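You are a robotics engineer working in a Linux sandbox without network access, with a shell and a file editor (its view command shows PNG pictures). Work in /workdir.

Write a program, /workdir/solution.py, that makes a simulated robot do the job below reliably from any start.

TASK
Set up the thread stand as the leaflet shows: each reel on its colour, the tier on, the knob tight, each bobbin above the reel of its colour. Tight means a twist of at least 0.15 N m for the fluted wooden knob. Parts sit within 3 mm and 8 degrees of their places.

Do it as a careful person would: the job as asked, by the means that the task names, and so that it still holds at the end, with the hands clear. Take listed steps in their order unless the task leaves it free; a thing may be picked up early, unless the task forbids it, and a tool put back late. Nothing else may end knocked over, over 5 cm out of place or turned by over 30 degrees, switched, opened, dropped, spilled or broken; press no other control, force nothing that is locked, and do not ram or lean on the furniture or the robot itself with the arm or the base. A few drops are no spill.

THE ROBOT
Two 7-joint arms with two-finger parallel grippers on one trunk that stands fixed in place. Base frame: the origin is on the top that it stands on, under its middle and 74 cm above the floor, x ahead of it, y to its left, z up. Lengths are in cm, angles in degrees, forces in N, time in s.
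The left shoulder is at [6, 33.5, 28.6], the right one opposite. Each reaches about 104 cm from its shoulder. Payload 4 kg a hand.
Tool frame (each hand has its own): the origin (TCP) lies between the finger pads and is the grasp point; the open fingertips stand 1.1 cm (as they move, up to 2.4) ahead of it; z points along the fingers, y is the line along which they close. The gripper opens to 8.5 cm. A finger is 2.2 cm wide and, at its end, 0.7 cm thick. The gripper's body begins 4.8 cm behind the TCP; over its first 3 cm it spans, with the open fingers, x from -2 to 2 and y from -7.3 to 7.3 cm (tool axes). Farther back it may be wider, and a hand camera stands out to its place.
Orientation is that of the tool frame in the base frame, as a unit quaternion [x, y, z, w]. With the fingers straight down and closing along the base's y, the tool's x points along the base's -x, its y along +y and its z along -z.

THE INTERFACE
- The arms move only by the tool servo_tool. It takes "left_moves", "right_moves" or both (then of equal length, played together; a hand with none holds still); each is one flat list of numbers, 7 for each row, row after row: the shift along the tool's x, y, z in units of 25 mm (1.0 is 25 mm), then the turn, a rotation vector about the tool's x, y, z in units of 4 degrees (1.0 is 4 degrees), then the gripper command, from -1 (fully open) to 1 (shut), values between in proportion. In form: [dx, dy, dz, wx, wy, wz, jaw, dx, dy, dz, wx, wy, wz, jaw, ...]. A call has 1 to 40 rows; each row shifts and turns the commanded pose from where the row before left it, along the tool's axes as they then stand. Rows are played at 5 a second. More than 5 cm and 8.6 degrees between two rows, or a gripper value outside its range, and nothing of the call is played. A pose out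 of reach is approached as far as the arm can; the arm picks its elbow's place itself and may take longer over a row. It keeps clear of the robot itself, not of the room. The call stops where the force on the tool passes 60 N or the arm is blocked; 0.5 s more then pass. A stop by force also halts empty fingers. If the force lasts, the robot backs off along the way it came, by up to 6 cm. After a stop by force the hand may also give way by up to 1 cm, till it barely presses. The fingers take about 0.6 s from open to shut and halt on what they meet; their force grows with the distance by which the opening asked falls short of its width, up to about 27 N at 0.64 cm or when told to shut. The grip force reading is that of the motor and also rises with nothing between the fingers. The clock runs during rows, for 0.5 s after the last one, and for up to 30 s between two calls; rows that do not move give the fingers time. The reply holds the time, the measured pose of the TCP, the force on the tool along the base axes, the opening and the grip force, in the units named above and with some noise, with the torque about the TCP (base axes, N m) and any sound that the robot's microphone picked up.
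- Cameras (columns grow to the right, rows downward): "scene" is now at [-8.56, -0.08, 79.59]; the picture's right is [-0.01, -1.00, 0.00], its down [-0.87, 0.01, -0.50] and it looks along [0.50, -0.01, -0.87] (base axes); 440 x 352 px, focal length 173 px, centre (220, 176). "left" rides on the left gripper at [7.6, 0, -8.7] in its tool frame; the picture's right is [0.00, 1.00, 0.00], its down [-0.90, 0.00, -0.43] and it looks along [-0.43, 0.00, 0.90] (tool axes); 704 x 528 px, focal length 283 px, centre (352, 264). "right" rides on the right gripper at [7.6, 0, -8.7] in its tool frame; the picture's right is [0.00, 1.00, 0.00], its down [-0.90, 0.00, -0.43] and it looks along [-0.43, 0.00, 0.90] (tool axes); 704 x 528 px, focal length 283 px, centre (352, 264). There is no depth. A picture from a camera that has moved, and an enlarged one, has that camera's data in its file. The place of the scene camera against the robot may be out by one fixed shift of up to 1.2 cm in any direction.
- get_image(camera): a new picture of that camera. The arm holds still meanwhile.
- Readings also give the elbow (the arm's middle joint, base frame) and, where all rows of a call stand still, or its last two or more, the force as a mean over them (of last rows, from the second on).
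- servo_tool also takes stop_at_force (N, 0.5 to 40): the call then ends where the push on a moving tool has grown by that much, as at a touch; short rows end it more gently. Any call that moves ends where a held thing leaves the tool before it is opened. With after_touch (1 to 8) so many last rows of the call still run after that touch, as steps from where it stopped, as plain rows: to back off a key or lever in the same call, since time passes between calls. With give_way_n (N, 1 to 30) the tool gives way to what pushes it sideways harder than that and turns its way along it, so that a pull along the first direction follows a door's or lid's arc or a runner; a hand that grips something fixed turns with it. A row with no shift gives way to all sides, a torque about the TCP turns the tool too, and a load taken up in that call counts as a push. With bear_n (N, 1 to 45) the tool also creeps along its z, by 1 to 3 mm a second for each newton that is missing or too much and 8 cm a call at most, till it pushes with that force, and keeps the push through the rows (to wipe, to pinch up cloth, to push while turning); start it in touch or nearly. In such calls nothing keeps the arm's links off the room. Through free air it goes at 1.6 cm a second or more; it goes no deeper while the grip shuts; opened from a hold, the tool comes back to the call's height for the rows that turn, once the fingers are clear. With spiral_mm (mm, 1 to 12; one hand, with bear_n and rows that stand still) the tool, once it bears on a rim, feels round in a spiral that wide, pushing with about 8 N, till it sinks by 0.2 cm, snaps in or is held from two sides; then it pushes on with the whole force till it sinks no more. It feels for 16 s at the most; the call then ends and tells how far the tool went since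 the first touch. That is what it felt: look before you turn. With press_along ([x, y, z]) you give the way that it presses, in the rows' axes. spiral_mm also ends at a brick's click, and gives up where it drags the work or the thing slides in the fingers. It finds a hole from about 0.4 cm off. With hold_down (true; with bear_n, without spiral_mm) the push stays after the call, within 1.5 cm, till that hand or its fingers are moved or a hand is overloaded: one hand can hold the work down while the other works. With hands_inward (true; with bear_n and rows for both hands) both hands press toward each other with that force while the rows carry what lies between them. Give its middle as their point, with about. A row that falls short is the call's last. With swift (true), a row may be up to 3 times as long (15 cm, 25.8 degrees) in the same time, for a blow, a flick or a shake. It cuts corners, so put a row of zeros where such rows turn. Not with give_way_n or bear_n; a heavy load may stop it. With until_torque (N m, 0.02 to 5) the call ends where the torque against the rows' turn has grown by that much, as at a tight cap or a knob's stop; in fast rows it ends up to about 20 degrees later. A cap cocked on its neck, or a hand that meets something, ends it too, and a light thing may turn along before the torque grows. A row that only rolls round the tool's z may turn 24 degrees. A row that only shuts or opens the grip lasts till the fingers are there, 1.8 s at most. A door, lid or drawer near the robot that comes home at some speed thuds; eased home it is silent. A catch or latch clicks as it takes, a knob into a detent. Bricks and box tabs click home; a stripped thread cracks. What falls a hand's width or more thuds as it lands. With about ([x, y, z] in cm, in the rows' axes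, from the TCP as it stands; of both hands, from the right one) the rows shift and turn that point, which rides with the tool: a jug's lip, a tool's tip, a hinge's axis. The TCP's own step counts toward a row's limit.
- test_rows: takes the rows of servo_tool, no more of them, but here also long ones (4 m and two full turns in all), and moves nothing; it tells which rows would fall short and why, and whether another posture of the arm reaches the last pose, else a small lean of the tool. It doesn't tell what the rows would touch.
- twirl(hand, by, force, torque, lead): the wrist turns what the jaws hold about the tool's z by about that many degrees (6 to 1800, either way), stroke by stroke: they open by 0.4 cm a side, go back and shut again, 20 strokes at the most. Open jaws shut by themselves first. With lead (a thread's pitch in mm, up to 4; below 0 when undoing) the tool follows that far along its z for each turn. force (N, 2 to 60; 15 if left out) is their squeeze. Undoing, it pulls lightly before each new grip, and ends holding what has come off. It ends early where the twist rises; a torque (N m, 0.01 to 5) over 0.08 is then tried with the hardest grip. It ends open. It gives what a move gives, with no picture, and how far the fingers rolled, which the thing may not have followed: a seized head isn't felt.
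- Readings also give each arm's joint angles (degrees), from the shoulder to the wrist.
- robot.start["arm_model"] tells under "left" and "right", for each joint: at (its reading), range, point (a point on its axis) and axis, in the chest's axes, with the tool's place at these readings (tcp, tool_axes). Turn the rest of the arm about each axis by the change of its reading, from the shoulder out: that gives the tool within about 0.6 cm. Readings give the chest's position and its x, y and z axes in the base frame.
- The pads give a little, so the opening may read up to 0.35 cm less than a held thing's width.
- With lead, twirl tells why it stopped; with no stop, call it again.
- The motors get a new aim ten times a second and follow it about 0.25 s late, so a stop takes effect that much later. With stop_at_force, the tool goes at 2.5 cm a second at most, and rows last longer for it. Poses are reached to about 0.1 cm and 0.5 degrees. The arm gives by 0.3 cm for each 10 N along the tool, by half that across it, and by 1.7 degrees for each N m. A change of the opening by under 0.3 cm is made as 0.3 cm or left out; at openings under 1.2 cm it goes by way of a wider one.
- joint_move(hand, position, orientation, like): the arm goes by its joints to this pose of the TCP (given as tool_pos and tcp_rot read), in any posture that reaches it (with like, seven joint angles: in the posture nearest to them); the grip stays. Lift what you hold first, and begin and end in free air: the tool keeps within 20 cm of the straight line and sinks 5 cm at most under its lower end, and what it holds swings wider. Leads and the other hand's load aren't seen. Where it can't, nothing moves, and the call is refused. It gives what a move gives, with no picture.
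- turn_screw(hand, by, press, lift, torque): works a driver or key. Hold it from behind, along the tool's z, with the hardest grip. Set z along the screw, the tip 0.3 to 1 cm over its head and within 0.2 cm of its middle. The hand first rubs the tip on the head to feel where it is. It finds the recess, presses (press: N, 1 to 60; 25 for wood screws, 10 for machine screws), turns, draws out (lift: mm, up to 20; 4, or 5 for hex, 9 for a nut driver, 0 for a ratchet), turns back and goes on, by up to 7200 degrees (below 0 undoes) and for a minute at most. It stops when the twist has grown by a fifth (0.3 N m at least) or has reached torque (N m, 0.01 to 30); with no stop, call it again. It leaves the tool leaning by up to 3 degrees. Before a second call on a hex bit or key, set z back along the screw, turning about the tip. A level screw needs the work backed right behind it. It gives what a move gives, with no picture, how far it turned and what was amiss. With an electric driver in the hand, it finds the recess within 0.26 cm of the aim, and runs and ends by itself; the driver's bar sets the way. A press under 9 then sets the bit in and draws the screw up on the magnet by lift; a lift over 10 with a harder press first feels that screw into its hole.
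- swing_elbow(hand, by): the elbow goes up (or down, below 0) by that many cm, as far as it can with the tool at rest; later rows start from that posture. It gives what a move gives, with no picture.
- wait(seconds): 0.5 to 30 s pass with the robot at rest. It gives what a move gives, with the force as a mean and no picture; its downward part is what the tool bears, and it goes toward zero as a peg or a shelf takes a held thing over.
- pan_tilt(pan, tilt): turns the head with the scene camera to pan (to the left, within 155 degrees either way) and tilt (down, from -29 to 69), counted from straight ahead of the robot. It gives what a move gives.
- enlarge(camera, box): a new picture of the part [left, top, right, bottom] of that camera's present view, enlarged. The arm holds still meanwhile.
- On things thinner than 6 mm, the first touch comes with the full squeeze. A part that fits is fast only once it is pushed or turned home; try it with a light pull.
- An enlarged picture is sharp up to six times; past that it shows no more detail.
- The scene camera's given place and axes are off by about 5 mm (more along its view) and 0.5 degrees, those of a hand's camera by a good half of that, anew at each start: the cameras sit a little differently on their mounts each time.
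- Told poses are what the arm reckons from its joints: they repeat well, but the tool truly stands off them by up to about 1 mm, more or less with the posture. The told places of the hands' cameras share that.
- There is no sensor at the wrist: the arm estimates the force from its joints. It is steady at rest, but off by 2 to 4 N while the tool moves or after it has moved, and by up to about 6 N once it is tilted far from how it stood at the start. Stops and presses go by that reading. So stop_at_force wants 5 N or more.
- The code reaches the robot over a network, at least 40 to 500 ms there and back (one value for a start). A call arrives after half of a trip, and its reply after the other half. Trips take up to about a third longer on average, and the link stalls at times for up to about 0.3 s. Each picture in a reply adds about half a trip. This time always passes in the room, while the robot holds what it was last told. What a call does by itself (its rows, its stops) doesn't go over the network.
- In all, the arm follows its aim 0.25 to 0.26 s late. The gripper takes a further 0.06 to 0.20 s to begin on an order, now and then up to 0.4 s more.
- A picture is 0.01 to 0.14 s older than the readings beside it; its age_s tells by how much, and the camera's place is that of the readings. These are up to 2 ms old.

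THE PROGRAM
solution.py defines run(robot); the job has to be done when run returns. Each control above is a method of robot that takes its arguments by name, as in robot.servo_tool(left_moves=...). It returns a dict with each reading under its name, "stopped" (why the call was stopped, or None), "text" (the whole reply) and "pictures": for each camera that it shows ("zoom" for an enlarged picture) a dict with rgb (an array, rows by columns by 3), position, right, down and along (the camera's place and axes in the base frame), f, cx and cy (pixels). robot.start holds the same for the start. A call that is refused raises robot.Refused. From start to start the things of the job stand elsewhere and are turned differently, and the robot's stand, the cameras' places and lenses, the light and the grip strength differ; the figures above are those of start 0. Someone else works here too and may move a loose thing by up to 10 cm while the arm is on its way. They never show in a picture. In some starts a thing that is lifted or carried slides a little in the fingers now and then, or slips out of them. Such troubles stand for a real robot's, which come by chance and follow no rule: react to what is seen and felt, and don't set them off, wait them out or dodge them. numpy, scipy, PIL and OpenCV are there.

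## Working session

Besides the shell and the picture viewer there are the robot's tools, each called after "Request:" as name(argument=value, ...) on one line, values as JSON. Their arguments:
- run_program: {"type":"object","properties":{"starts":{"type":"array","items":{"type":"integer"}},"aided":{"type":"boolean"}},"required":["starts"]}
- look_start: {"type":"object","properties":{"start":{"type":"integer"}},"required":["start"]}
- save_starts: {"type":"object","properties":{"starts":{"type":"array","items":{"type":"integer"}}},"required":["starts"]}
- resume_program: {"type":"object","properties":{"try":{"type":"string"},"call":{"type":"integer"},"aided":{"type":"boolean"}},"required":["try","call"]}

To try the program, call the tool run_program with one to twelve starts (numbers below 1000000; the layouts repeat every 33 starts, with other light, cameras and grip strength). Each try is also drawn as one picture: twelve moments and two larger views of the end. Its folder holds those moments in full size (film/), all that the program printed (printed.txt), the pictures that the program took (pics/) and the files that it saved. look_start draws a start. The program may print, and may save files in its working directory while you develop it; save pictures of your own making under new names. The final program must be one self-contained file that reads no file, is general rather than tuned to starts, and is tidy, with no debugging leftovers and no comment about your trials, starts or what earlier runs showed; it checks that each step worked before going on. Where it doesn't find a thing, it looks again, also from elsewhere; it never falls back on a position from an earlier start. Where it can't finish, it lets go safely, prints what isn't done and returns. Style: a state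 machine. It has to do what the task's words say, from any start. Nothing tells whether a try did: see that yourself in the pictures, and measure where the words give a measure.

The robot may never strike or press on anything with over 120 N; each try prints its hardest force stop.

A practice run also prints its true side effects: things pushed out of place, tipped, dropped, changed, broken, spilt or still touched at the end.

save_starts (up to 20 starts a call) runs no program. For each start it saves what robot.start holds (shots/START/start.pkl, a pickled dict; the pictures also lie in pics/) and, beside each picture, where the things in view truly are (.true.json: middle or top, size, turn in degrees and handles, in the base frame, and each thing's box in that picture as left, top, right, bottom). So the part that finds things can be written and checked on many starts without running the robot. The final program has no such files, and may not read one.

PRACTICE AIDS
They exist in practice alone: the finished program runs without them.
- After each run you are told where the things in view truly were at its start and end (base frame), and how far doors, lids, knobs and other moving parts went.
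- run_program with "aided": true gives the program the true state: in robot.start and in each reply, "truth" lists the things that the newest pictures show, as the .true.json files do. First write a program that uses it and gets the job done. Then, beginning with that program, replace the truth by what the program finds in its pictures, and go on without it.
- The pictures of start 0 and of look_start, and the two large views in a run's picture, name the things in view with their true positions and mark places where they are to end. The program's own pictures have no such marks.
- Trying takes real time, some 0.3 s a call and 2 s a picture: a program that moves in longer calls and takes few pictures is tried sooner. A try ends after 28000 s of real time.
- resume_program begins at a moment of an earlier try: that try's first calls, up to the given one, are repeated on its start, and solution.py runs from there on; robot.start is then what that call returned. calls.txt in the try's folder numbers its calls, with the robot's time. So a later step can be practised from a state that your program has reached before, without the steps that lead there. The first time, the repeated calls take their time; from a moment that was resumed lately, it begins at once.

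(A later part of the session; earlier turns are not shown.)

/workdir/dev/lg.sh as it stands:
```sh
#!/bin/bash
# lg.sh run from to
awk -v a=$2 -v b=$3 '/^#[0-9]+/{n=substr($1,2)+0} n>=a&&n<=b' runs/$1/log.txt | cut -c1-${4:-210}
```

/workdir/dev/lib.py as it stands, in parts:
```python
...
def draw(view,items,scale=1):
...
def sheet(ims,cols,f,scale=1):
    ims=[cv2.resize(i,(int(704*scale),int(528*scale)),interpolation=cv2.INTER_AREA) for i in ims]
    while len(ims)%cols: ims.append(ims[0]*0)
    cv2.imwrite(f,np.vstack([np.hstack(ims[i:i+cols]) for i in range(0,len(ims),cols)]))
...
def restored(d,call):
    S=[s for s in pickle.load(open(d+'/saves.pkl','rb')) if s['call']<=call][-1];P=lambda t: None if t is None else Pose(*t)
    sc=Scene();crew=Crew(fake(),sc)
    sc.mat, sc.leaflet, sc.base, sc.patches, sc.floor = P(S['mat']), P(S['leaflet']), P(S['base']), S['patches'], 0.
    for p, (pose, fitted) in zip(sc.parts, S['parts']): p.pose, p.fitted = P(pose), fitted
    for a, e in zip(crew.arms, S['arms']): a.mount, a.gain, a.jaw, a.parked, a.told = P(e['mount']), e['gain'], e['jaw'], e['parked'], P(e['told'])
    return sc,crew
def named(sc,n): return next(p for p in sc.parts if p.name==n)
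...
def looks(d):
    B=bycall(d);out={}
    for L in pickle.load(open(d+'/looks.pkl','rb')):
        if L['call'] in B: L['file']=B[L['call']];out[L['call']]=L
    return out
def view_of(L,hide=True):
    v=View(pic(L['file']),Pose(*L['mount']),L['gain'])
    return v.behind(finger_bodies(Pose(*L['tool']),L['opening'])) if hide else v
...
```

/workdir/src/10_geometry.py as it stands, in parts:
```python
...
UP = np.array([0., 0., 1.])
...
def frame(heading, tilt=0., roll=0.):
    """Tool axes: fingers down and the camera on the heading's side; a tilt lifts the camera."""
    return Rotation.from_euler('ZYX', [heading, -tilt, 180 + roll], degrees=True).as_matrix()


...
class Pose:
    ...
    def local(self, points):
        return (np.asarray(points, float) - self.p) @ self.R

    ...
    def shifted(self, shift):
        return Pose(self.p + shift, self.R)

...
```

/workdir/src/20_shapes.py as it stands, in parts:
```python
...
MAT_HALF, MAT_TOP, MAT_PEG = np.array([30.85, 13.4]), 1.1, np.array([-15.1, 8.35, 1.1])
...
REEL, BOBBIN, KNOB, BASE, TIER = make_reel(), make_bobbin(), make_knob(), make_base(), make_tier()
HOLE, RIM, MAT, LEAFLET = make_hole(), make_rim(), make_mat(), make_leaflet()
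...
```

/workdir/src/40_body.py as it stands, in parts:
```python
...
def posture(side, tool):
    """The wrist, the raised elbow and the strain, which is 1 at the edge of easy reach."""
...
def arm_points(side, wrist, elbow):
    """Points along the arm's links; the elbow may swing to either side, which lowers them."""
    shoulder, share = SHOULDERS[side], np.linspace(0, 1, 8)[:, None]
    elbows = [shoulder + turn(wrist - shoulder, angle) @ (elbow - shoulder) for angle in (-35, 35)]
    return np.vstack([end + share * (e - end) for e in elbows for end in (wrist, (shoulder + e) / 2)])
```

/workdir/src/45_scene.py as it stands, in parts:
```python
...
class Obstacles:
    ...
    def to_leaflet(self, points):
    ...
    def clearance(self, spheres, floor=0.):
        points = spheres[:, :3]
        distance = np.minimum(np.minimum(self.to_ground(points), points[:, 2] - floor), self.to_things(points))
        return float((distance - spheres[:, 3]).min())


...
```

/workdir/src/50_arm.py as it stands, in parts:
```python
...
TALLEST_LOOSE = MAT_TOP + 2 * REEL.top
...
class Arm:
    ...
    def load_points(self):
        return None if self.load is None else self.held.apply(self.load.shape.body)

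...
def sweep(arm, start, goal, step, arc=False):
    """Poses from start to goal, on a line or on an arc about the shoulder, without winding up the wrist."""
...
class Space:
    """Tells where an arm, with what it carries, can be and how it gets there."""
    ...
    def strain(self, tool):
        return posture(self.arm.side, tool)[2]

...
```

Request:
run_program(starts=[0,1,11,12,13,14,15,16])

```text
start 0: the program ran to its end; ended at 700 s after 443 calls; force stops 0; side effects: none; picture: runs/020_start0/film.png
truly, at the start (base frame, cm): thread stand base middle [51.8, 10.5, 6.8], turned 45.0 degrees; bobbin tier middle [66.7, 26.9, 2.4], turned -133.0 degrees; red cotton reel middle [42.9, -1.9, 3.3], turned 45.0 degrees; red wound bobbin middle [76.2, 35.8, 0.6], turned 47.0 degrees; orange cotton reel middle [67.7, 3.2, 3.3], turned -23.0 degrees; orange wound bobbin middle [59.0, 19.1, 1.7], turned 87.0 degrees; yellow cotton reel middle [45.4, 22.3, 1.3], turned -130.0 degrees; yellow wound bobbin middle [61.0, -3.2, 1.7], turned 153.0 degrees; green cotton reel middle [40.8, -19.0, 3.3], turned 149.0 degrees; green wound bobbin middle [74.4, 16.2, 1.7], turned 147.0 degrees; blue cotton reel middle [30.5, -11.6, 3.3], turned 36.0 degrees; blue wound bobbin middle [81.8, 28.0, 0.6], turned -18.0 degrees; purple cotton reel middle [20.6, -5.9, 2.2], turned -24.0 degrees; purple wound bobbin middle [68.1, 13.5, 1.7], turned -106.0 degrees; pink cotton reel middle [34.7, 5.0, 3.3], turned 101.0 degrees; pink wound bobbin middle [59.0, -0.2, 1.7], turned -136.0 degrees
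truly, at the end (base frame, cm): thread stand base middle [51.8, 10.5, 6.8], turned 45.0 degrees; bobbin tier middle [66.7, 26.9, 2.4], turned -133.0 degrees; red cotton reel middle [42.9, -1.9, 3.3], turned 45.0 degrees; orange cotton reel middle [67.7, 3.2, 3.3], turned -23.0 degrees; orange wound bobbin middle [59.0, 19.1, 1.7], turned 87.0 degrees; yellow cotton reel middle [42.9, -13.1, 2.4], turned -61.0 degrees; yellow wound bobbin middle [61.0, -3.2, 1.7], turned 153.0 degrees; green cotton reel middle [51.8, 16.5, 4.9], turned 63.0 degrees; blue cotton reel middle [30.5, -11.6, 3.3], turned 36.0 degrees; purple cotton reel middle [20.6, -5.9, 2.2], turned -24.0 degrees; purple wound bobbin middle [68.1, 13.5, 1.7], turned -106.0 degrees; pink cotton reel middle [34.7, 5.0, 3.3], turned 101.0 degrees; pink wound bobbin middle [59.0, -0.2, 1.7], turned -136.0 degrees; black cotton reel middle [54.4, -5.0, 3.3], turned -139.0 degrees; fluted wooden knob middle [25.4, 2.3, 1.6], turned -137.0 degrees
CARRY: the green reel has slipped out of the fingers
Not done: fit the yellow reel, fit the orange reel, fit the red reel, fit the black reel, fit the pink reel, fit the purple reel, fit the blue reel, fit the tier, fit the knob, fit the green bobbin, fit the yellow bobbin, fit the orange bobbin, fit the red bobbin, fit the black bobbin, fit the pink bobbin, fit the purple bobbin, fit the blue bobbin, tighten the knob
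fitted 1 tight False calls 443 setbacks 1

start 1: the program ran to its end; ended at 988 s after 504 calls; force stops 0; side effects: none; picture: runs/020_start1/film.png
truly, at the start (base frame, cm): thread stand base middle [49.2, 4.0, 6.8], turned 90.0 degrees; bobbin tier middle [44.8, 26.9, 2.4], turned -53.0 degrees; red cotton reel middle [49.2, -9.5, 3.3], turned -75.0 degrees; red wound bobbin middle [68.8, 32.5, 0.6], turned 92.0 degrees; orange cotton reel middle [68.0, 15.3, 1.3], turned -89.0 degrees; orange wound bobbin middle [46.9, 14.8, 1.7], turned -4.0 degrees; yellow cotton reel middle [49.9, -31.0, 1.3], turned 12.0 degrees; yellow wound bobbin middle [63.1, 6.1, 1.7], turned 28.0 degrees; green cotton reel middle [61.6, -26.7, 3.3], turned -162.0 degrees; green wound bobbin middle [63.0, -5.0, 1.7], turned -27.0 degrees; blue cotton reel middle [52.2, -19.9, 3.3], turned 41.0 degrees; blue wound bobbin middle [56.4, 42.5, 0.6], turned -2.0 degrees; purple cotton reel middle [35.0, -26.1, 1.3], turned 93.0 degrees; purple wound bobbin middle [60.4, 23.5, 1.7], turned -32.0 degrees; pink cotton reel middle [62.7, 1.4, 3.3], turned 77.0 degrees; pink wound bobbin middle [37.9, 9.9, 1.1], turned 48.0 degrees
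truly, at the end (base frame, cm): thread stand base middle [49.2, 4.0, 6.8], turned 90.0 degrees; bobbin tier middle [49.2, 4.0, 9.8], turned -90.0 degrees; red cotton reel middle [55.3, 4.0, 4.9], turned -113.0 degrees; red wound bobbin middle [54.2, 3.9, 9.8], turned 88.0 degrees; orange cotton reel middle [53.4, 8.2, 4.9], turned -31.0 degrees; orange wound bobbin middle [52.8, 7.5, 9.8], turned -72.0 degrees; yellow cotton reel middle [49.3, 10.0, 4.9], turned 150.0 degrees; yellow wound bobbin middle [49.3, 8.9, 9.8], turned 52.0 degrees; green cotton reel middle [45.0, 8.2, 4.9], turned -157.0 degrees; green wound bobbin middle [45.8, 7.4, 9.8], turned -29.0 degrees; blue cotton reel middle [43.2, 4.1, 4.9], turned 62.0 degrees; blue wound bobbin middle [44.4, 4.0, 9.8], turned -34.0 degrees; purple cotton reel middle [45.0, -0.2, 4.9], turned -164.0 degrees; purple wound bobbin middle [45.8, 0.5, 9.8], turned 64.0 degrees; pink cotton reel middle [49.2, -1.9, 4.9], turned 77.0 degrees; pink wound bobbin middle [49.2, -0.9, 9.8], turned -51.0 degrees
The thread stand is set up.
fitted 18 tight True calls 504 setbacks 0

start 11: the program ran to its end; ended at 943 s after 560 calls; force stops 0; side effects: none; picture: runs/020_start11/film.png
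truly, at the start (base frame, cm): thread stand base middle [44.7, 3.4, 6.8], turned 45.0 degrees; bobbin tier middle [57.2, 19.9, 2.4], turned 45.0 degrees; red cotton reel middle [36.6, -7.5, 3.3], turned -100.0 degrees; red wound bobbin middle [77.7, 27.0, 0.6], turned 109.0 degrees; orange cotton reel middle [31.4, -15.8, 3.3], turned 88.0 degrees; orange wound bobbin middle [61.4, 10.0, 1.7], turned 94.0 degrees; yellow cotton reel middle [51.3, -9.8, 3.3], turned -168.0 degrees; yellow wound bobbin middle [46.0, -16.8, 1.7], turned -30.0 degrees; green cotton reel middle [32.6, -24.8, 3.3], turned -119.0 degrees; green wound bobbin middle [54.4, -3.5, 1.7], turned 102.0 degrees; blue cotton reel middle [24.7, -19.1, 3.3], turned -72.0 degrees; blue wound bobbin middle [66.2, 25.4, 1.7], turned 162.0 degrees; purple cotton reel middle [13.5, -17.3, 2.2], turned 87.0 degrees; purple wound bobbin middle [76.0, 5.9, 0.6], turned 177.0 degrees; pink cotton reel middle [24.2, -4.2, 3.3], turned -121.0 degrees; pink wound bobbin middle [69.7, 12.1, 1.7], turned -143.0 degrees
truly, at the end (base frame, cm): thread stand base middle [44.7, 3.4, 6.8], turned 45.0 degrees; bobbin tier middle [44.7, 3.4, 9.9], turned 45.0 degrees; red cotton reel middle [49.0, -0.8, 4.9], turned -142.0 degrees; orange cotton reel middle [50.7, 3.4, 4.9], turned 52.0 degrees; orange wound bobbin middle [61.4, 10.0, 1.7], turned 94.0 degrees; yellow cotton reel middle [49.0, 7.6, 4.9], turned -169.0 degrees; yellow wound bobbin middle [46.0, -16.8, 1.7], turned -30.0 degrees; green cotton reel middle [44.7, 9.4, 4.9], turned -99.0 degrees; green wound bobbin middle [54.4, -3.5, 1.7], turned 102.0 degrees; blue cotton reel middle [40.5, 7.6, 4.9], turned -68.0 degrees; purple cotton reel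 middle [38.7, 3.4, 4.9], turned 87.0 degrees; pink cotton reel middle [40.5, -0.9, 4.9], turned -11.0 degrees; black cotton reel middle [44.7, -2.6, 4.9], turned 32.0 degrees; fluted wooden knob middle [23.1, -12.6, 2.6], turned 70.0 degrees
GRASP: the fingers did not close on the yellow reel
Not done: fit the knob, fit the green bobbin, fit the yellow bobbin, fit the orange bobbin, fit the red bobbin, fit the black bobbin, fit the pink bobbin, fit the purple bobbin, fit the blue bobbin, tighten the knob
fitted 9 tight False calls 560 setbacks 1

start 12: the program ran to its end; ended at 849 s after 409 calls; force stops 0; side effects: none; picture: runs/020_start12/film.png
truly, at the start (base frame, cm): thread stand base middle [49.2, 14.0, 6.8], turned 90.0 degrees; bobbin tier middle [46.4, 34.5, 2.4], turned 90.0 degrees; red cotton reel middle [51.7, -1.0, 3.3], turned 90.0 degrees; red wound bobbin middle [48.3, 51.9, 0.6], turned -87.0 degrees; orange cotton reel middle [65.0, 9.1, 3.3], turned 35.0 degrees; orange wound bobbin middle [45.6, 25.9, 1.7], turned -82.0 degrees; yellow cotton reel middle [58.0, 1.1, 3.3], turned -114.0 degrees; yellow wound bobbin middle [56.4, -3.8, 1.7], turned 44.0 degrees; green cotton reel middle [62.9, -18.9, 2.2], turned -24.0 degrees; green wound bobbin middle [63.0, 25.3, 1.7], turned 175.0 degrees; blue cotton reel middle [49.6, -15.7, 3.3], turned -178.0 degrees; blue wound bobbin middle [65.7, 48.9, 0.6], turned -171.0 degrees; purple cotton reel middle [36.7, -20.0, 2.2], turned -13.0 degrees; purple wound bobbin middle [41.5, 25.8, 1.7], turned 104.0 degrees; pink cotton reel middle [63.0, -8.2, 3.3], turned -42.0 degrees; pink wound bobbin middle [61.4, 39.4, 1.7], turned 44.0 degrees
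truly, at the end (base frame, cm): thread stand base middle [49.3, 14.0, 6.8], turned 90.0 degrees; bobbin tier middle [49.2, 14.0, 9.8], turned 90.0 degrees; red cotton reel middle [55.3, 14.0, 4.9], turned 45.0 degrees; red wound bobbin middle [54.1, 14.0, 9.8], turned -119.0 degrees; orange cotton reel middle [53.5, 18.3, 4.9], turned 20.0 degrees; orange wound bobbin middle [52.7, 17.5, 9.8], turned 41.0 degrees; yellow cotton reel middle [49.2, 20.0, 4.9], turned -113.0 degrees; yellow wound bobbin middle [49.3, 18.9, 9.8], turned 13.0 degrees; green cotton reel middle [45.0, 18.3, 4.9], turned -12.0 degrees; green wound bobbin middle [45.7, 17.5, 9.8], turned -156.0 degrees; blue cotton reel middle [43.2, 14.1, 4.9], turned 162.0 degrees; blue wound bobbin middle [44.3, 14.0, 9.8], turned 166.0 degrees; purple cotton reel middle [45.0, 9.8, 4.9], turned 62.0 degrees; purple wound bobbin middle [45.7, 10.6, 9.8], turned -153.0 degrees; pink cotton reel middle [49.3, 8.0, 4.9], turned -43.0 degrees; pink wound bobbin middle [49.2, 9.1, 9.8], turned -6.0 degrees
The thread stand is set up.
fitted 18 tight True calls 409 setbacks 0

start 13: the program ran to its end; ended at 856 s after 404 calls; force stops 0; side effects: none; picture: runs/020_start13/film.png
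truly, at the start (base frame, cm): thread stand base middle [48.8, 1.6, 6.8], turned 6.0 degrees; bobbin tier middle [44.2, 26.8, 2.4], turned -166.0 degrees; red cotton reel middle [51.7, -11.0, 3.3], turned 90.0 degrees; red wound bobbin middle [64.9, 39.3, 0.6], turned 55.0 degrees; orange cotton reel middle [45.2, -10.5, 3.3], turned 11.0 degrees; orange wound bobbin middle [57.2, 29.4, 1.7], turned 27.0 degrees; yellow cotton reel middle [47.7, -19.1, 3.3], turned 91.0 degrees; yellow wound bobbin middle [61.1, -3.3, 1.7], turned -134.0 degrees; green cotton reel middle [61.5, -29.0, 2.2], turned 37.0 degrees; green wound bobbin middle [55.2, 14.1, 1.7], turned 13.0 degrees; blue cotton reel middle [55.1, -24.2, 3.3], turned -161.0 degrees; blue wound bobbin middle [56.4, 34.8, 1.7], turned -55.0 degrees; purple cotton reel middle [35.9, -27.0, 2.2], turned 59.0 degrees; pink cotton reel middle [63.5, 9.0, 3.3], turned 115.0 degrees; pink wound bobbin middle [46.6, 16.6, 1.7], turned -167.0 degrees; black cotton reel middle [62.6, 3.9, 3.3], turned -115.0 degrees
truly, at the end (base frame, cm): thread stand base middle [48.8, 1.6, 6.8], turned 6.0 degrees; bobbin tier middle [48.8, 1.7, 9.8], turned -174.0 degrees; red cotton reel middle [49.4, -4.3, 4.9], turned -156.0 degrees; red wound bobbin middle [49.3, -3.3, 9.8], turned 19.0 degrees; orange cotton reel middle [53.4, -2.2, 4.9], turned -37.0 degrees; orange wound bobbin middle [52.6, -1.5, 9.8], turned -8.0 degrees; yellow cotton reel middle [54.8, 2.3, 4.9], turned 71.0 degrees; yellow wound bobbin middle [53.7, 2.1, 9.8], turned -173.0 degrees; green cotton reel middle [52.6, 6.3, 4.9], turned 82.0 degrees; green wound bobbin middle [51.9, 5.5, 9.8], turned 18.0 degrees; blue cotton reel middle [48.2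, 7.5, 4.9], turned 167.0 degrees; purple cotton reel middle [44.2, 5.4, 4.9], turned 58.0 degrees; purple wound bobbin middle [65.3, -9.3, 1.7], turned 160.0 degrees; pink cotton reel middle [42.9, 1.1, 4.9], turned 77.0 degrees; pink wound bobbin middle [46.6, 16.6, 1.7], turned -167.0 degrees; black cotton reel middle [45.0, -3.0, 4.9], turned -135.0 degrees
GRASP: the fingers met something on their way to the black bobbin
GRASP: the fingers met something on their way to the black bobbin
CARRY: the right arm has no clear way
CARRY: the right arm has no clear way
CARRY: the right arm has no clear way
CARRY: the right arm has no clear way
CARRY: the right arm has no clear way
CARRY: the right arm has no clear way
CARRY: the right arm has no clear way
CARRY: the right arm has no clear way
CARRY: the right arm has no clear way
CARRY: the right arm has no clear way
CARRY: the right arm has no clear way
Not done: fit the black bobbin, fit the pink bobbin, fit the purple bobbin, fit the blue bobbin
fitted 14 tight True calls 404 setbacks 13

start 14: the program ran to its end; ended at 858 s after 444 calls; force stops 0; side effects: none; picture: runs/020_start14/film.png
truly, at the start (base frame, cm): thread stand base middle [49.6, 13.4, 6.8], turned 92.0 degrees; bobbin tier middle [44.2, 31.2, 2.4], turned -74.0 degrees; red cotton reel middle [55.1, -1.0, 3.3], turned 29.0 degrees; red wound bobbin middle [56.6, 51.0, 0.6], turned -80.0 degrees; orange cotton reel middle [62.3, 15.9, 3.3], turned -74.0 degrees; orange wound bobbin middle [61.1, 21.2, 1.7], turned 91.0 degrees; yellow cotton reel middle [42.7, -8.7, 3.3], turned -70.0 degrees; yellow wound bobbin middle [57.1, 25.1, 1.7], turned 92.0 degrees; green cotton reel middle [61.9, -14.9, 3.3], turned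 -64.0 degrees; green wound bobbin middle [66.5, 30.3, 1.1], turned 91.0 degrees; blue cotton reel middle [48.9, -15.4, 3.3], turned -37.0 degrees; blue wound bobbin middle [60.5, 52.9, 0.6], turned -14.0 degrees; purple cotton reel middle [42.4, -13.9, 3.3], turned -51.0 degrees; purple wound bobbin middle [61.3, 37.4, 1.7], turned 32.0 degrees; pink cotton reel middle [47.3, -4.0, 3.3], turned -14.0 degrees; pink wound bobbin middle [62.5, 6.7, 1.7], turned 130.0 degrees
truly, at the end (base frame, cm): thread stand base middle [49.7, 13.5, 6.8], turned 92.0 degrees; bobbin tier middle [49.7, 13.5, 9.8], turned -89.0 degrees; red cotton reel middle [55.8, 13.7, 4.9], turned -18.0 degrees; red wound bobbin middle [54.6, 13.6, 9.8], turned -132.0 degrees; orange cotton reel middle [53.9, 17.9, 4.9], turned -92.0 degrees; orange wound bobbin middle [53.1, 17.1, 9.8], turned 52.0 degrees; yellow cotton reel middle [49.6, 19.5, 4.9], turned -64.0 degrees; yellow wound bobbin middle [49.6, 18.4, 9.8], turned 129.0 degrees; green cotton reel middle [45.4, 17.6, 4.9], turned -66.0 degrees; green wound bobbin middle [46.2, 16.9, 9.8], turned 91.0 degrees; blue cotton reel middle [43.8, 13.4, 4.9], turned -66.0 degrees; blue wound bobbin middle [44.8, 13.4, 9.8], turned -56.0 degrees; purple cotton reel middle [45.7, 9.2, 4.9], turned 118.0 degrees; purple wound bobbin middle [46.4, 9.9, 9.8], turned 130.0 degrees; pink cotton reel middle [49.9, 7.5, 4.9], turned -8.0 degrees; pink wound bobbin middle [49.8, 8.6, 9.8], turned 89.0 degrees
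CARRY: the purple reel has slipped out of the fingers
The thread stand is set up.
fitted 18 tight True calls 444 setbacks 1

start 15: the program ran to its end; ended at 956 s after 437 calls; force stops 0; side effects: none; picture: runs/020_start15/film.png
truly, at the start (base frame, cm): thread stand base middle [51.8, 10.5, 6.8], turned 45.0 degrees; bobbin tier middle [62.2, 29.1, 2.4], turned 139.0 degrees; red cotton reel middle [45.0, -1.3, 3.3], turned -52.0 degrees; red wound bobbin middle [79.6, 29.1, 1.0], turned -43.0 degrees; orange cotton reel middle [49.7, -9.7, 3.3], turned 105.0 degrees; orange wound bobbin middle [76.7, 17.0, 1.7], turned 45.0 degrees; yellow cotton reel middle [35.9, 0.8, 3.3], turned 156.0 degrees; yellow wound bobbin middle [66.8, 6.6, 1.7], turned -81.0 degrees; green cotton reel middle [40.1, -16.1, 3.3], turned 45.0 degrees; green wound bobbin middle [61.7, 15.7, 1.7], turned 49.0 degrees; blue cotton reel middle [37.9, -8.5, 3.3], turned 141.0 degrees; purple cotton reel middle [26.7, -7.1, 3.3], turned 118.0 degrees; purple wound bobbin middle [60.5, 2.5, 1.7], turned -153.0 degrees; pink cotton reel middle [45.0, -17.7, 3.3], turned -169.0 degrees; pink wound bobbin middle [58.3, 19.6, 1.7], turned -14.0 degrees; black cotton reel middle [42.5, -10.7, 3.3], turned 118.0 degrees
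truly, at the end (base frame, cm): thread stand base middle [51.8, 10.5, 6.8], turned 42.0 degrees; bobbin tier middle [51.8, 10.6, 9.8], turned 132.0 degrees; red cotton reel middle [55.9, 6.1, 4.9], turned -97.0 degrees; red wound bobbin middle [55.0, 7.0, 9.8], turned -145.0 degrees; orange cotton reel middle [57.8, 10.2, 4.9], turned 103.0 degrees; orange wound bobbin middle [56.7, 10.3, 9.8], turned -89.0 degrees; yellow cotton reel middle [56.3, 14.6, 4.9], turned 131.0 degrees; yellow wound bobbin middle [55.4, 13.9, 9.8], turned -113.0 degrees; green cotton reel middle [52.1, 16.5, 4.9], turned 63.0 degrees; green wound bobbin middle [52.0, 15.5, 9.8], turned 89.0 degrees; blue cotton reel middle [47.7, 15.0, 4.9], turned 123.0 degrees; blue wound bobbin middle [48.5, 14.2, 9.8], turned 14.0 degrees; purple cotton reel middle [45.9, 10.8, 4.9], turned 178.0 degrees; purple wound bobbin middle [46.9, 10.8, 9.8], turned -164.0 degrees; pink cotton reel middle [47.4, 6.5, 4.9], turned 140.0 degrees; pink wound bobbin middle [48.2, 7.2, 9.8], turned 88.0 degrees
The thread stand is set up.
fitted 18 tight True calls 437 setbacks 0

start 16: the program ran to its end; ended at 1015 s after 542 calls; force stops 0; side effects: none; picture: runs/020_start16/film.png
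truly, at the start (base frame, cm): thread stand base middle [49.2, 9.0, 6.8], turned 90.0 degrees; bobbin tier middle [43.2, 30.7, 2.4], turned -99.0 degrees; red cotton reel middle [51.7, -6.0, 3.3], turned 90.0 degrees; red wound bobbin middle [50.0, 41.0, 1.1], turned 33.0 degrees; orange cotton reel middle [56.8, -6.7, 3.3], turned 10.0 degrees; orange wound bobbin middle [67.4, 18.8, 1.0], turned -97.0 degrees; yellow cotton reel middle [64.5, -11.6, 3.3], turned -153.0 degrees; yellow wound bobbin middle [37.0, 11.4, 1.0], turned 88.0 degrees; green cotton reel middle [68.7, -15.3, 1.3], turned -87.0 degrees; green wound bobbin middle [62.3, 16.6, 1.7], turned -7.0 degrees; blue cotton reel middle [54.3, -16.5, 3.3], turned -67.0 degrees; blue wound bobbin middle [59.1, 43.1, 0.6], turned 82.0 degrees; purple cotton reel middle [36.1, -19.1, 1.3], turned -91.0 degrees; purple wound bobbin middle [63.8, -0.2, 1.7], turned -99.0 degrees; pink cotton reel middle [62.1, 6.3, 3.3], turned 116.0 degrees; pink wound bobbin middle [58.3, 20.6, 1.7], turned 60.0 degrees
truly, at the end (base frame, cm): thread stand base middle [49.2, 9.1, 6.8], turned 90.0 degrees; bobbin tier middle [49.3, 9.1, 9.8], turned -90.0 degrees; red cotton reel middle [55.3, 9.1, 4.9], turned 51.0 degrees; red wound bobbin middle [54.2, 9.0, 9.8], turned -78.0 degrees; orange cotton reel middle [53.5, 13.3, 4.9], turned -10.0 degrees; orange wound bobbin middle [52.7, 12.5, 9.8], turned 4.0 degrees; yellow cotton reel middle [49.3, 15.0, 4.9], turned -66.0 degrees; yellow wound bobbin middle [49.3, 14.0, 9.8], turned 64.0 degrees; green cotton reel middle [45.0, 13.3, 4.9], turned -135.0 degrees; green wound bobbin middle [45.8, 12.5, 9.8], turned -4.0 degrees; blue cotton reel middle [43.2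, 9.1, 4.9], turned -109.0 degrees; blue wound bobbin middle [44.4, 9.0, 9.8], turned 50.0 degrees; purple cotton reel middle [45.0, 4.8, 4.9], turned -40.0 degrees; purple wound bobbin middle [45.8, 5.6, 9.8], turned 33.0 degrees; pink cotton reel middle [49.3, 3.1, 4.9], turned 115.0 degrees; pink wound bobbin middle [49.3, 4.2, 9.8], turned 21.0 degrees
CARRY: the tier has slipped out of the fingers
CARRY: the knob has slipped out of the fingers
The thread stand is set up.
fitted 18 tight True calls 542 setbacks 2
```

```bash
cd /workdir; dev/lg.sh 020_start0 75 135 170; echo ======; dev/lg.sh 020_start11 225 290 170
```

```text
#75 GRASP green reel
   width 2.71
#79 CARRY green reel
   held 0.86 [-0.82  0.03  2.71] [-0.79 -0.01  0.61] w 2.71
   staging 2.42 (array([ 40.02, -17.91,   5.63]), array([20., 52.,  0.]))
#85 SET_DOWN green reel
   held 0.84 [-0.75 -0.04  2.98] [-0.75 -0.01  0.67] w 2.71
#87 CARRY green reel
   held 0.83 [-0.75 -0.06  3.05] [-0.73 -0.02  0.68] w 2.71
   staging 1.83 (array([ 39.98, -18.03,   5.95]), array([20., 47.,  0.]))
#89 SET_DOWN green reel
   held 0.83 [-0.59 -0.04  3.19] [-0.68 -0.02  0.73] w 2.71
#94 APPROACH green reel
   grip 0.25 left [20. -0.  0.] [ 0.   -0.    2.67] open 3.88 part [ 41.74 -17.31   3.3 ] lean 0 az 0
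   grip 0.08 left [20. -0.  0.] [ 0.   -0.    2.67] open 3.88 part [ 41.2  -17.51   3.3 ] lean 0 az -90
#97 GRASP green reel
   width 2.71
#101 CARRY green reel
   held 0.88 [0.03 0.01 2.69] [ 0.    0.01 -1.  ] w 2.71
#104 FIT green reel
   held 0.90 [0.01 0.   2.64] [ 0.01  0.01 -1.  ] w 2.71
   stand 0.89 [51.83 10.57  1.17] -44.9
   stand 0.89 [51.83 10.57  1.17] -44.9
   insert True off [0.03 0.03 0.02] [44.6  0.4 -0.8]
#114 VERIFY green reel
   stand 0.83 [51.82 10.58  1.17] -44.9
   stand 0.83 [51.82 10.58  1.17] -44.9
   seated 0.93 green [0.05 0.01 0.  ]
#115 APPROACH yellow reel
   grip 6.89 left [-46. -25.   0.] [-0.36  0.09  2.34] open 4.34 part [45.39 22.46  1.34] lean 90 az 140
   grip 6.65 left [-46. -25.   0.] [-0.36  0.09  1.98] open 4.35 part [45.51 22.35  1.34] lean 90 az 141
#119 GRASP yellow reel
   width 2.71
#123 CARRY yellow reel
   held 0.65 [-0.14 -0.06  1.8 ] [-0.92  0.02  0.4 ] w 2.71
   staging 6.73 (array([ 41.85, -12.23,   4.08]), array([-52., -22.,   0.]))
#127 SET_DOWN yellow reel
   held 0.90 [-0.19 -0.04  1.88] [-0.91  0.02  0.42] w 2.71
#132 APPROACH yellow reel
   grip 5.34 right [-51. -25.   0.] [-0.81 -0.    2.09] open 3.88 part [ 41.31 -11.47   2.54] lean 92 az 129
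   grip 5.27 right [-51. -25.   0.] [-0.77  0.    2.38] open 3.88 part [ 41.46 -11.37   2.44] lean 90 az 129
======
#226 GRASP tier
   width 3.08
#230 CARRY tier
   held 0.86 [-0.02  0.11  3.48] [ 0.01 -0.   -1.  ] w 3.08
#233 FIT tier
   tier 0.78 [38.09  5.03 13.85] 44.8
   held 0.78 [0.04 0.11 3.41] [ 0. -0. -1.] w 3.08
   stand 0.87 [44.78  3.31  1.14] -44.8
   stand 0.87 [44.78  3.31  1.14] -44.8
   insert True off [ 0.04 -0.03  0.03] [-15.    0.1   0.3]
#240 VERIFY tier
   stand 0.77 [44.78  3.28  1.08] -44.8
   stand 0.77 [44.78  3.28  1.08] -44.8
#241 APPROACH knob
   grip 9.05 left [-20. -25.   0.] [-0.08 -0.    1.79] open 4.50 part [ 15.66 -20.72   1.4 ] lean 180 az -90
   grip 9.00 left [-20. -25.   0.] [-0.08 -0.    1.79] open 4.50 part [ 15.54 -20.7    1.4 ] lean 180 az -90
#243 GRASP knob
   width 3.24
#247 CARRY knob
   held 0.90 [-0.04  0.12  1.67] [ 0.42 -0.01  0.91] w 3.24
   staging 8.89 (array([ 23.17, -13.29,   4.08]), array([-85., -22.,   0.]))
#250 SET_DOWN knob
   held 0.88 [0.02 0.09 1.65] [ 0.42 -0.01  0.91] w 3.24
#255 APPROACH knob
   grip 9.00 left [-70. -25.   0.] [-0.09 -0.    1.44] open 4.50 part [ 23.03 -12.65   2.63] lean 178 az -71
   grip 8.99 left [-70. -25.   0.] [-0.08 -0.    1.79] open 4.50 part [ 23.02 -12.56   2.5 ] lean 180 az -90
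#257 GRASP knob
   width 3.24
#261 CARRY knob
   held 0.86 [-0.04  0.04  1.62] [ 0.42 -0.    0.91] w 3.24
   staging 8.26 (array([ 23.26, -13.23,   4.03]), array([-70., -22.,   0.]))
#263 SET_DOWN knob
   held 0.87 [-0.02  0.09  1.67] [ 0.42 -0.    0.91] w 3.24
#268 APPROACH knob
   grip 9.02 left [-70. -25.   0.] [-0.09  0.    1.79] open 4.51 part [ 22.96 -12.71   2.61] lean 177 az -66
   grip 8.99 left [-70. -25.   0.] [-0.08 -0.    1.79] open 4.50 part [ 22.93 -12.6    2.5 ] lean 180 az -90
#270 GRASP knob
   width 3.24
#274 CARRY knob
   held 0.84 [-0.04  0.07  1.56] [ 0.41 -0.01  0.91] w 3.24
   staging 8.38 (array([ 23.11, -13.25,   3.96]), array([-85., -22.,   0.]))
#276 SET_DOWN knob
   held 0.85 [-0.    0.06  1.58] [ 0.41 -0.01  0.91] w 3.24
#281 APPROACH knob
   grip 9.01 left [-70. -25.   0.] [-0.09  0.    1.44] open 4.51 part [ 23.05 -12.64   2.63] lean 178 az -66
   grip 8.99 left [-70. -25.   0.] [-0.08 -0.    1.79] open 4.50 part [ 23.03 -12.54   2.5 ] lean 180 az -90
#283 GRASP knob
   width 3.24
#287 CARRY knob
   held 0.84 [0.01 0.07 1.62] [ 0.41 -0.    0.91] w 3.24
   staging 8.36 (array([ 23.27, -13.17,   4.04]), array([-70., -22.,   0.]))
#289 SET_DOWN knob
   held 0.86 [0.06 0.06 1.61] [0.41 0.   0.91] w 3.24
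```

```bash
cd /workdir && grep -n "black bobbin" runs/020_start13/log.txt | head -3; dev/lg.sh 020_start13 340 378 190; grep -h "posture\|swing_elbow\|reach\|leant" runs/020*/log.txt | cut -c1-150 | head -20; grep -c unfold runs/020*/log.txt
```

```text
9:   found green bobbin [55.08 14.05  1.85] lean 10 az 19; black bobbin [66.32 23.24  1.02] lean 90 az 1
258:#342 APPROACH black bobbin
262:#347 GRASP black bobbin
#341 VERIFY red bobbin
   stand 0.54 [48.69  1.65  0.89] -84.7
   stand 0.54 [48.69  1.65  0.89] -84.7
   seated 0.89 red [ 0.01 -0.    0.  ]
#342 APPROACH black bobbin
   grip 6.69 left [  1. -12.   0.] [-0.5  -0.    1.82] open 3.25 part [66.32 23.24  1.02] lean 90 az 1
   grip 6.51 left [  1. -12.   0.] [-0.5  -0.    1.82] open 3.25 part [66.25 23.14  1.03] lean 90 az -179
   cpu 7.1
#347 GRASP black bobbin
   #349 servo_tool: stopped in row 9 (left hand): the force on the tool changed by as much as was asked; the commanded pose now lies on the row's line, as far along as the tool got stopped i
   !! Trouble: the fingers met something on their way to the black bobbin
#349 RECOVER black bobbin
#350 APPROACH black bobbin
   grip 7.79 left [ 1. 25.  0.] [-0.51 -0.    2.19] open 3.25 part [66.25 23.14  1.03] lean 90 az -179
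   grip 7.63 left [ 1. 25.  0.] [-0.51  0.    2.19] open 3.25 part [66.32 23.16  1.02] lean 90 az -179
   cpu 7.9
#353 GRASP black bobbin
   #355 servo_tool: stopped in row 9 (left hand): the force on the tool changed by as much as was asked; the commanded pose now lies on the row's line, as far along as the tool got stopped i
   !! Trouble: the fingers met something on their way to the black bobbin
#355 RECOVER black bobbin
#356 APPROACH black bobbin
   grip 8.31 right [ 1. 40.  0.] [-0.51  0.    1.96] open 2.65 part [66.32 23.16  1.02] lean 90 az -179
   grip 7.17 right [ 0. 40.  0.] [-0.51  0.    1.96] open 3.25 part [66.33 23.17  1.02] lean 90 az 0
   cpu 6.7
#361 GRASP black bobbin
   width 2.06
#365 CARRY black bobbin
   held 0.70 [-0.6  -0.02  1.92] [ 0.77 -0.    0.64] w 2.06
   staging 3.02 (array([57.83, 13.91,  3.81]), array([-77., -22.,   0.]))
   !! Trouble: the right arm has no clear way
#367 RECOVER black bobbin
#368 CARRY black bobbin
   held 0.84 [-0.6   0.02  2.01] [0.77 0.   0.64] w 2.06
   staging 3.08 (array([56.27, 15.52,  3.81]), array([163., -22.,   0.]))
   !! Trouble: the right arm has no clear way
#370 RECOVER black bobbin
#371 CARRY black bobbin
   held 0.83 [-0.64  0.02  2.01] [0.77 0.   0.64] w 2.06
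   staging 3.15 (array([47.14, 21.99,  3.81]), array([-66., -22.,   0.]))
   !! Trouble: the right arm has no clear way
#373 RECOVER black bobbin
#374 CARRY black bobbin
   held 0.73 [-0.68  0.01  1.99] [0.77 0.   0.64] w 2.06
   staging 3.34 (array([62.45,  3.76,  3.81]), array([-70., -22.,   0.]))
   !! Trouble: the right arm has no clear way
#376 RECOVER black bobbin
#377 CARRY black bobbin
   held 0.83 [-0.64  0.02  1.94] [0.77 0.   0.64] w 2.06
   staging 3.54 (array([61.8 ,  9.62,  3.81]), array([-96., -30.,  -0.]))
   !! Trouble: the right arm has no clear way
   posture right [-23.  50.  24.  28. -11. 102. -70.] swivel 24 [59.  1. 33.] [106.   8.  -0.]
   posture right [-19.  46.  25.  35. -11.  98. -69.] swivel 23 [59. -2. 33.] [104.   8.   0.]
runs/020_start0/log.txt:2
runs/020_start1/log.txt:2
runs/020_start11/log.txt:2
runs/020_start12/log.txt:2
runs/020_start13/log.txt:2
runs/020_start14/log.txt:2
runs/020_start15/log.txt:2
runs/020_start16/log.txt:2
```

```bash
cd /workdir && dev/lg.sh 020_start0 132 175 150 | grep -v "^#\|width"; grep -A1 "#347 GRASP\|#353 GRASP" runs/020_start13/log.txt | grep -o "| F.*"; cat > /tmp/t.py <<'EOF'
exec(open('/workdir/dev/lib.py').read())
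d='runs/020_start13';L=looks(d)
sc,crew=restored(d,365);arm=crew.arms[1]
c=[c for c in sorted(L) if 365<c][0];arm.told=Pose(*L[c]['tool']);arm.held=Pose(*L[c]['held']);arm.load=p=named(sc,'black bobbin');pp=p.pose;p.pose=None
sp=Space(arm,sc);print(sc.mat.local(pp.p),MAT_HALF)
for z in (0,3,6,9,12,15,18):
    t=arm.told.shifted(z*UP);w,e,s=posture('right',t);print(z,round(s,2),round(sp.clearance(t,2,arm.load_points()),2),round(sp.obstacles.to_leaflet(arm_points('right',w,e)).min()-5.5,1))
g=Pose((57.83,13.91,9.6),frame(-77,-22));print(sp.strain(g),sp.clearance(g,2,arm.load_points()))
for z in (0,3,6,9,12,15,18):
    S=sweep(arm,arm.told.shifted(z*UP),Pose((*g.p[:2],max(g.p[2],arm.told.p[2]+z)),g.R),1.2)
    print(z,max(sp.strain(t) for t in S),min(sp.clearance(t,2,arm.load_points(),TALLEST_LOOSE) for t in S))
ims=[draw(view_of(L[c]),[(BOBBIN,pp),(MAT,sc.mat)]) for c in sorted(L) if 342<c<=361]
sheet(ims,2,'v/a.png',.8)
EOF
python /tmp/t.py
```

```text
   grip 5.34 right [-51. -25.   0.] [-0.81 -0.    2.09] open 3.88 part [ 41.31 -11.47   2.54] lean 92 az 129
   grip 5.27 right [-51. -25.   0.] [-0.77  0.    2.38] open 3.88 part [ 41.46 -11.37   2.44] lean 90 az 129
   held 0.93 [-0.74 -0.12  2.49] [-0.9   0.02  0.43] w 2.77
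   staging 4.58 (array([ 44.39, -12.37,   4.56]), array([ 29., -22.,   0.]))
   held 0.88 [-0.74 -0.08  2.49] [-0.9   0.02  0.43] w 2.77
   grip 4.95 right [ 30. -25.   0.] [-0.83 -0.    2.11] open 3.88 part [ 42.91 -13.16   2.47] lean 93 az -150
   grip 5.25 right [ 30. -25.   0.] [-0.77  0.    2.38] open 3.88 part [ 43.07 -13.08   2.44] lean 90 az 30
   held 0.87 [-0.87 -0.13  2.59] [ 0.9  -0.   -0.44] w 2.77
   staging 4.22 (array([ 44.53, -12.3 ,   4.63]), array([ 29., -22.,   0.]))
   held 0.88 [-0.87 -0.06  2.5 ] [ 0.9  -0.01 -0.43] w 2.77
   grip 4.79 right [ 30. -25.   0.] [-0.83  0.    2.11] open 3.88 part [ 43.01 -13.1    2.61] lean 87 az 30
   grip 5.25 right [ 29. -25.   0.] [-0.77  0.    2.38] open 3.88 part [ 43.15 -12.98   2.44] lean 90 az 29
   held 0.85 [-0.76 -0.07  2.58] [ 0.9  -0.02 -0.43] w 2.77
   staging 4.24 (array([ 44.41, -12.29,   4.63]), array([ 29., -22.,   0.]))
   held 0.88 [-0.79 -0.05  2.56] [ 0.9  -0.02 -0.43] w 2.77
| F [-1.1, -0.1, -2.7]
| F [-1.2, -0.1, -2.5]
[ 19.091 -14.275   1.025] [30.85 13.4 ]
0 0.86 0.75 0.7
3 0.87 1.57 1.6
6 0.88 2.31 2.3
9 0.89 2.96 3.0
12 0.91 3.52 3.5
15 0.94 3.95 4.0
18 0.97 4.24 4.2
0.7449463100105203 3.075565397125519
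0 1.1886314430580607 -3.0850518734863996
3 1.197955579794879 -2.3260214375653607
6 1.2145678126457022 -1.565335192444957
9 1.2403369162584845 -0.9261790295633805
12 1.2711693202966314 -0.10137672546586352
15 1.3069341932221734 0.5241539186789748
18 1.3474853511671958 1.3221528882158875
```

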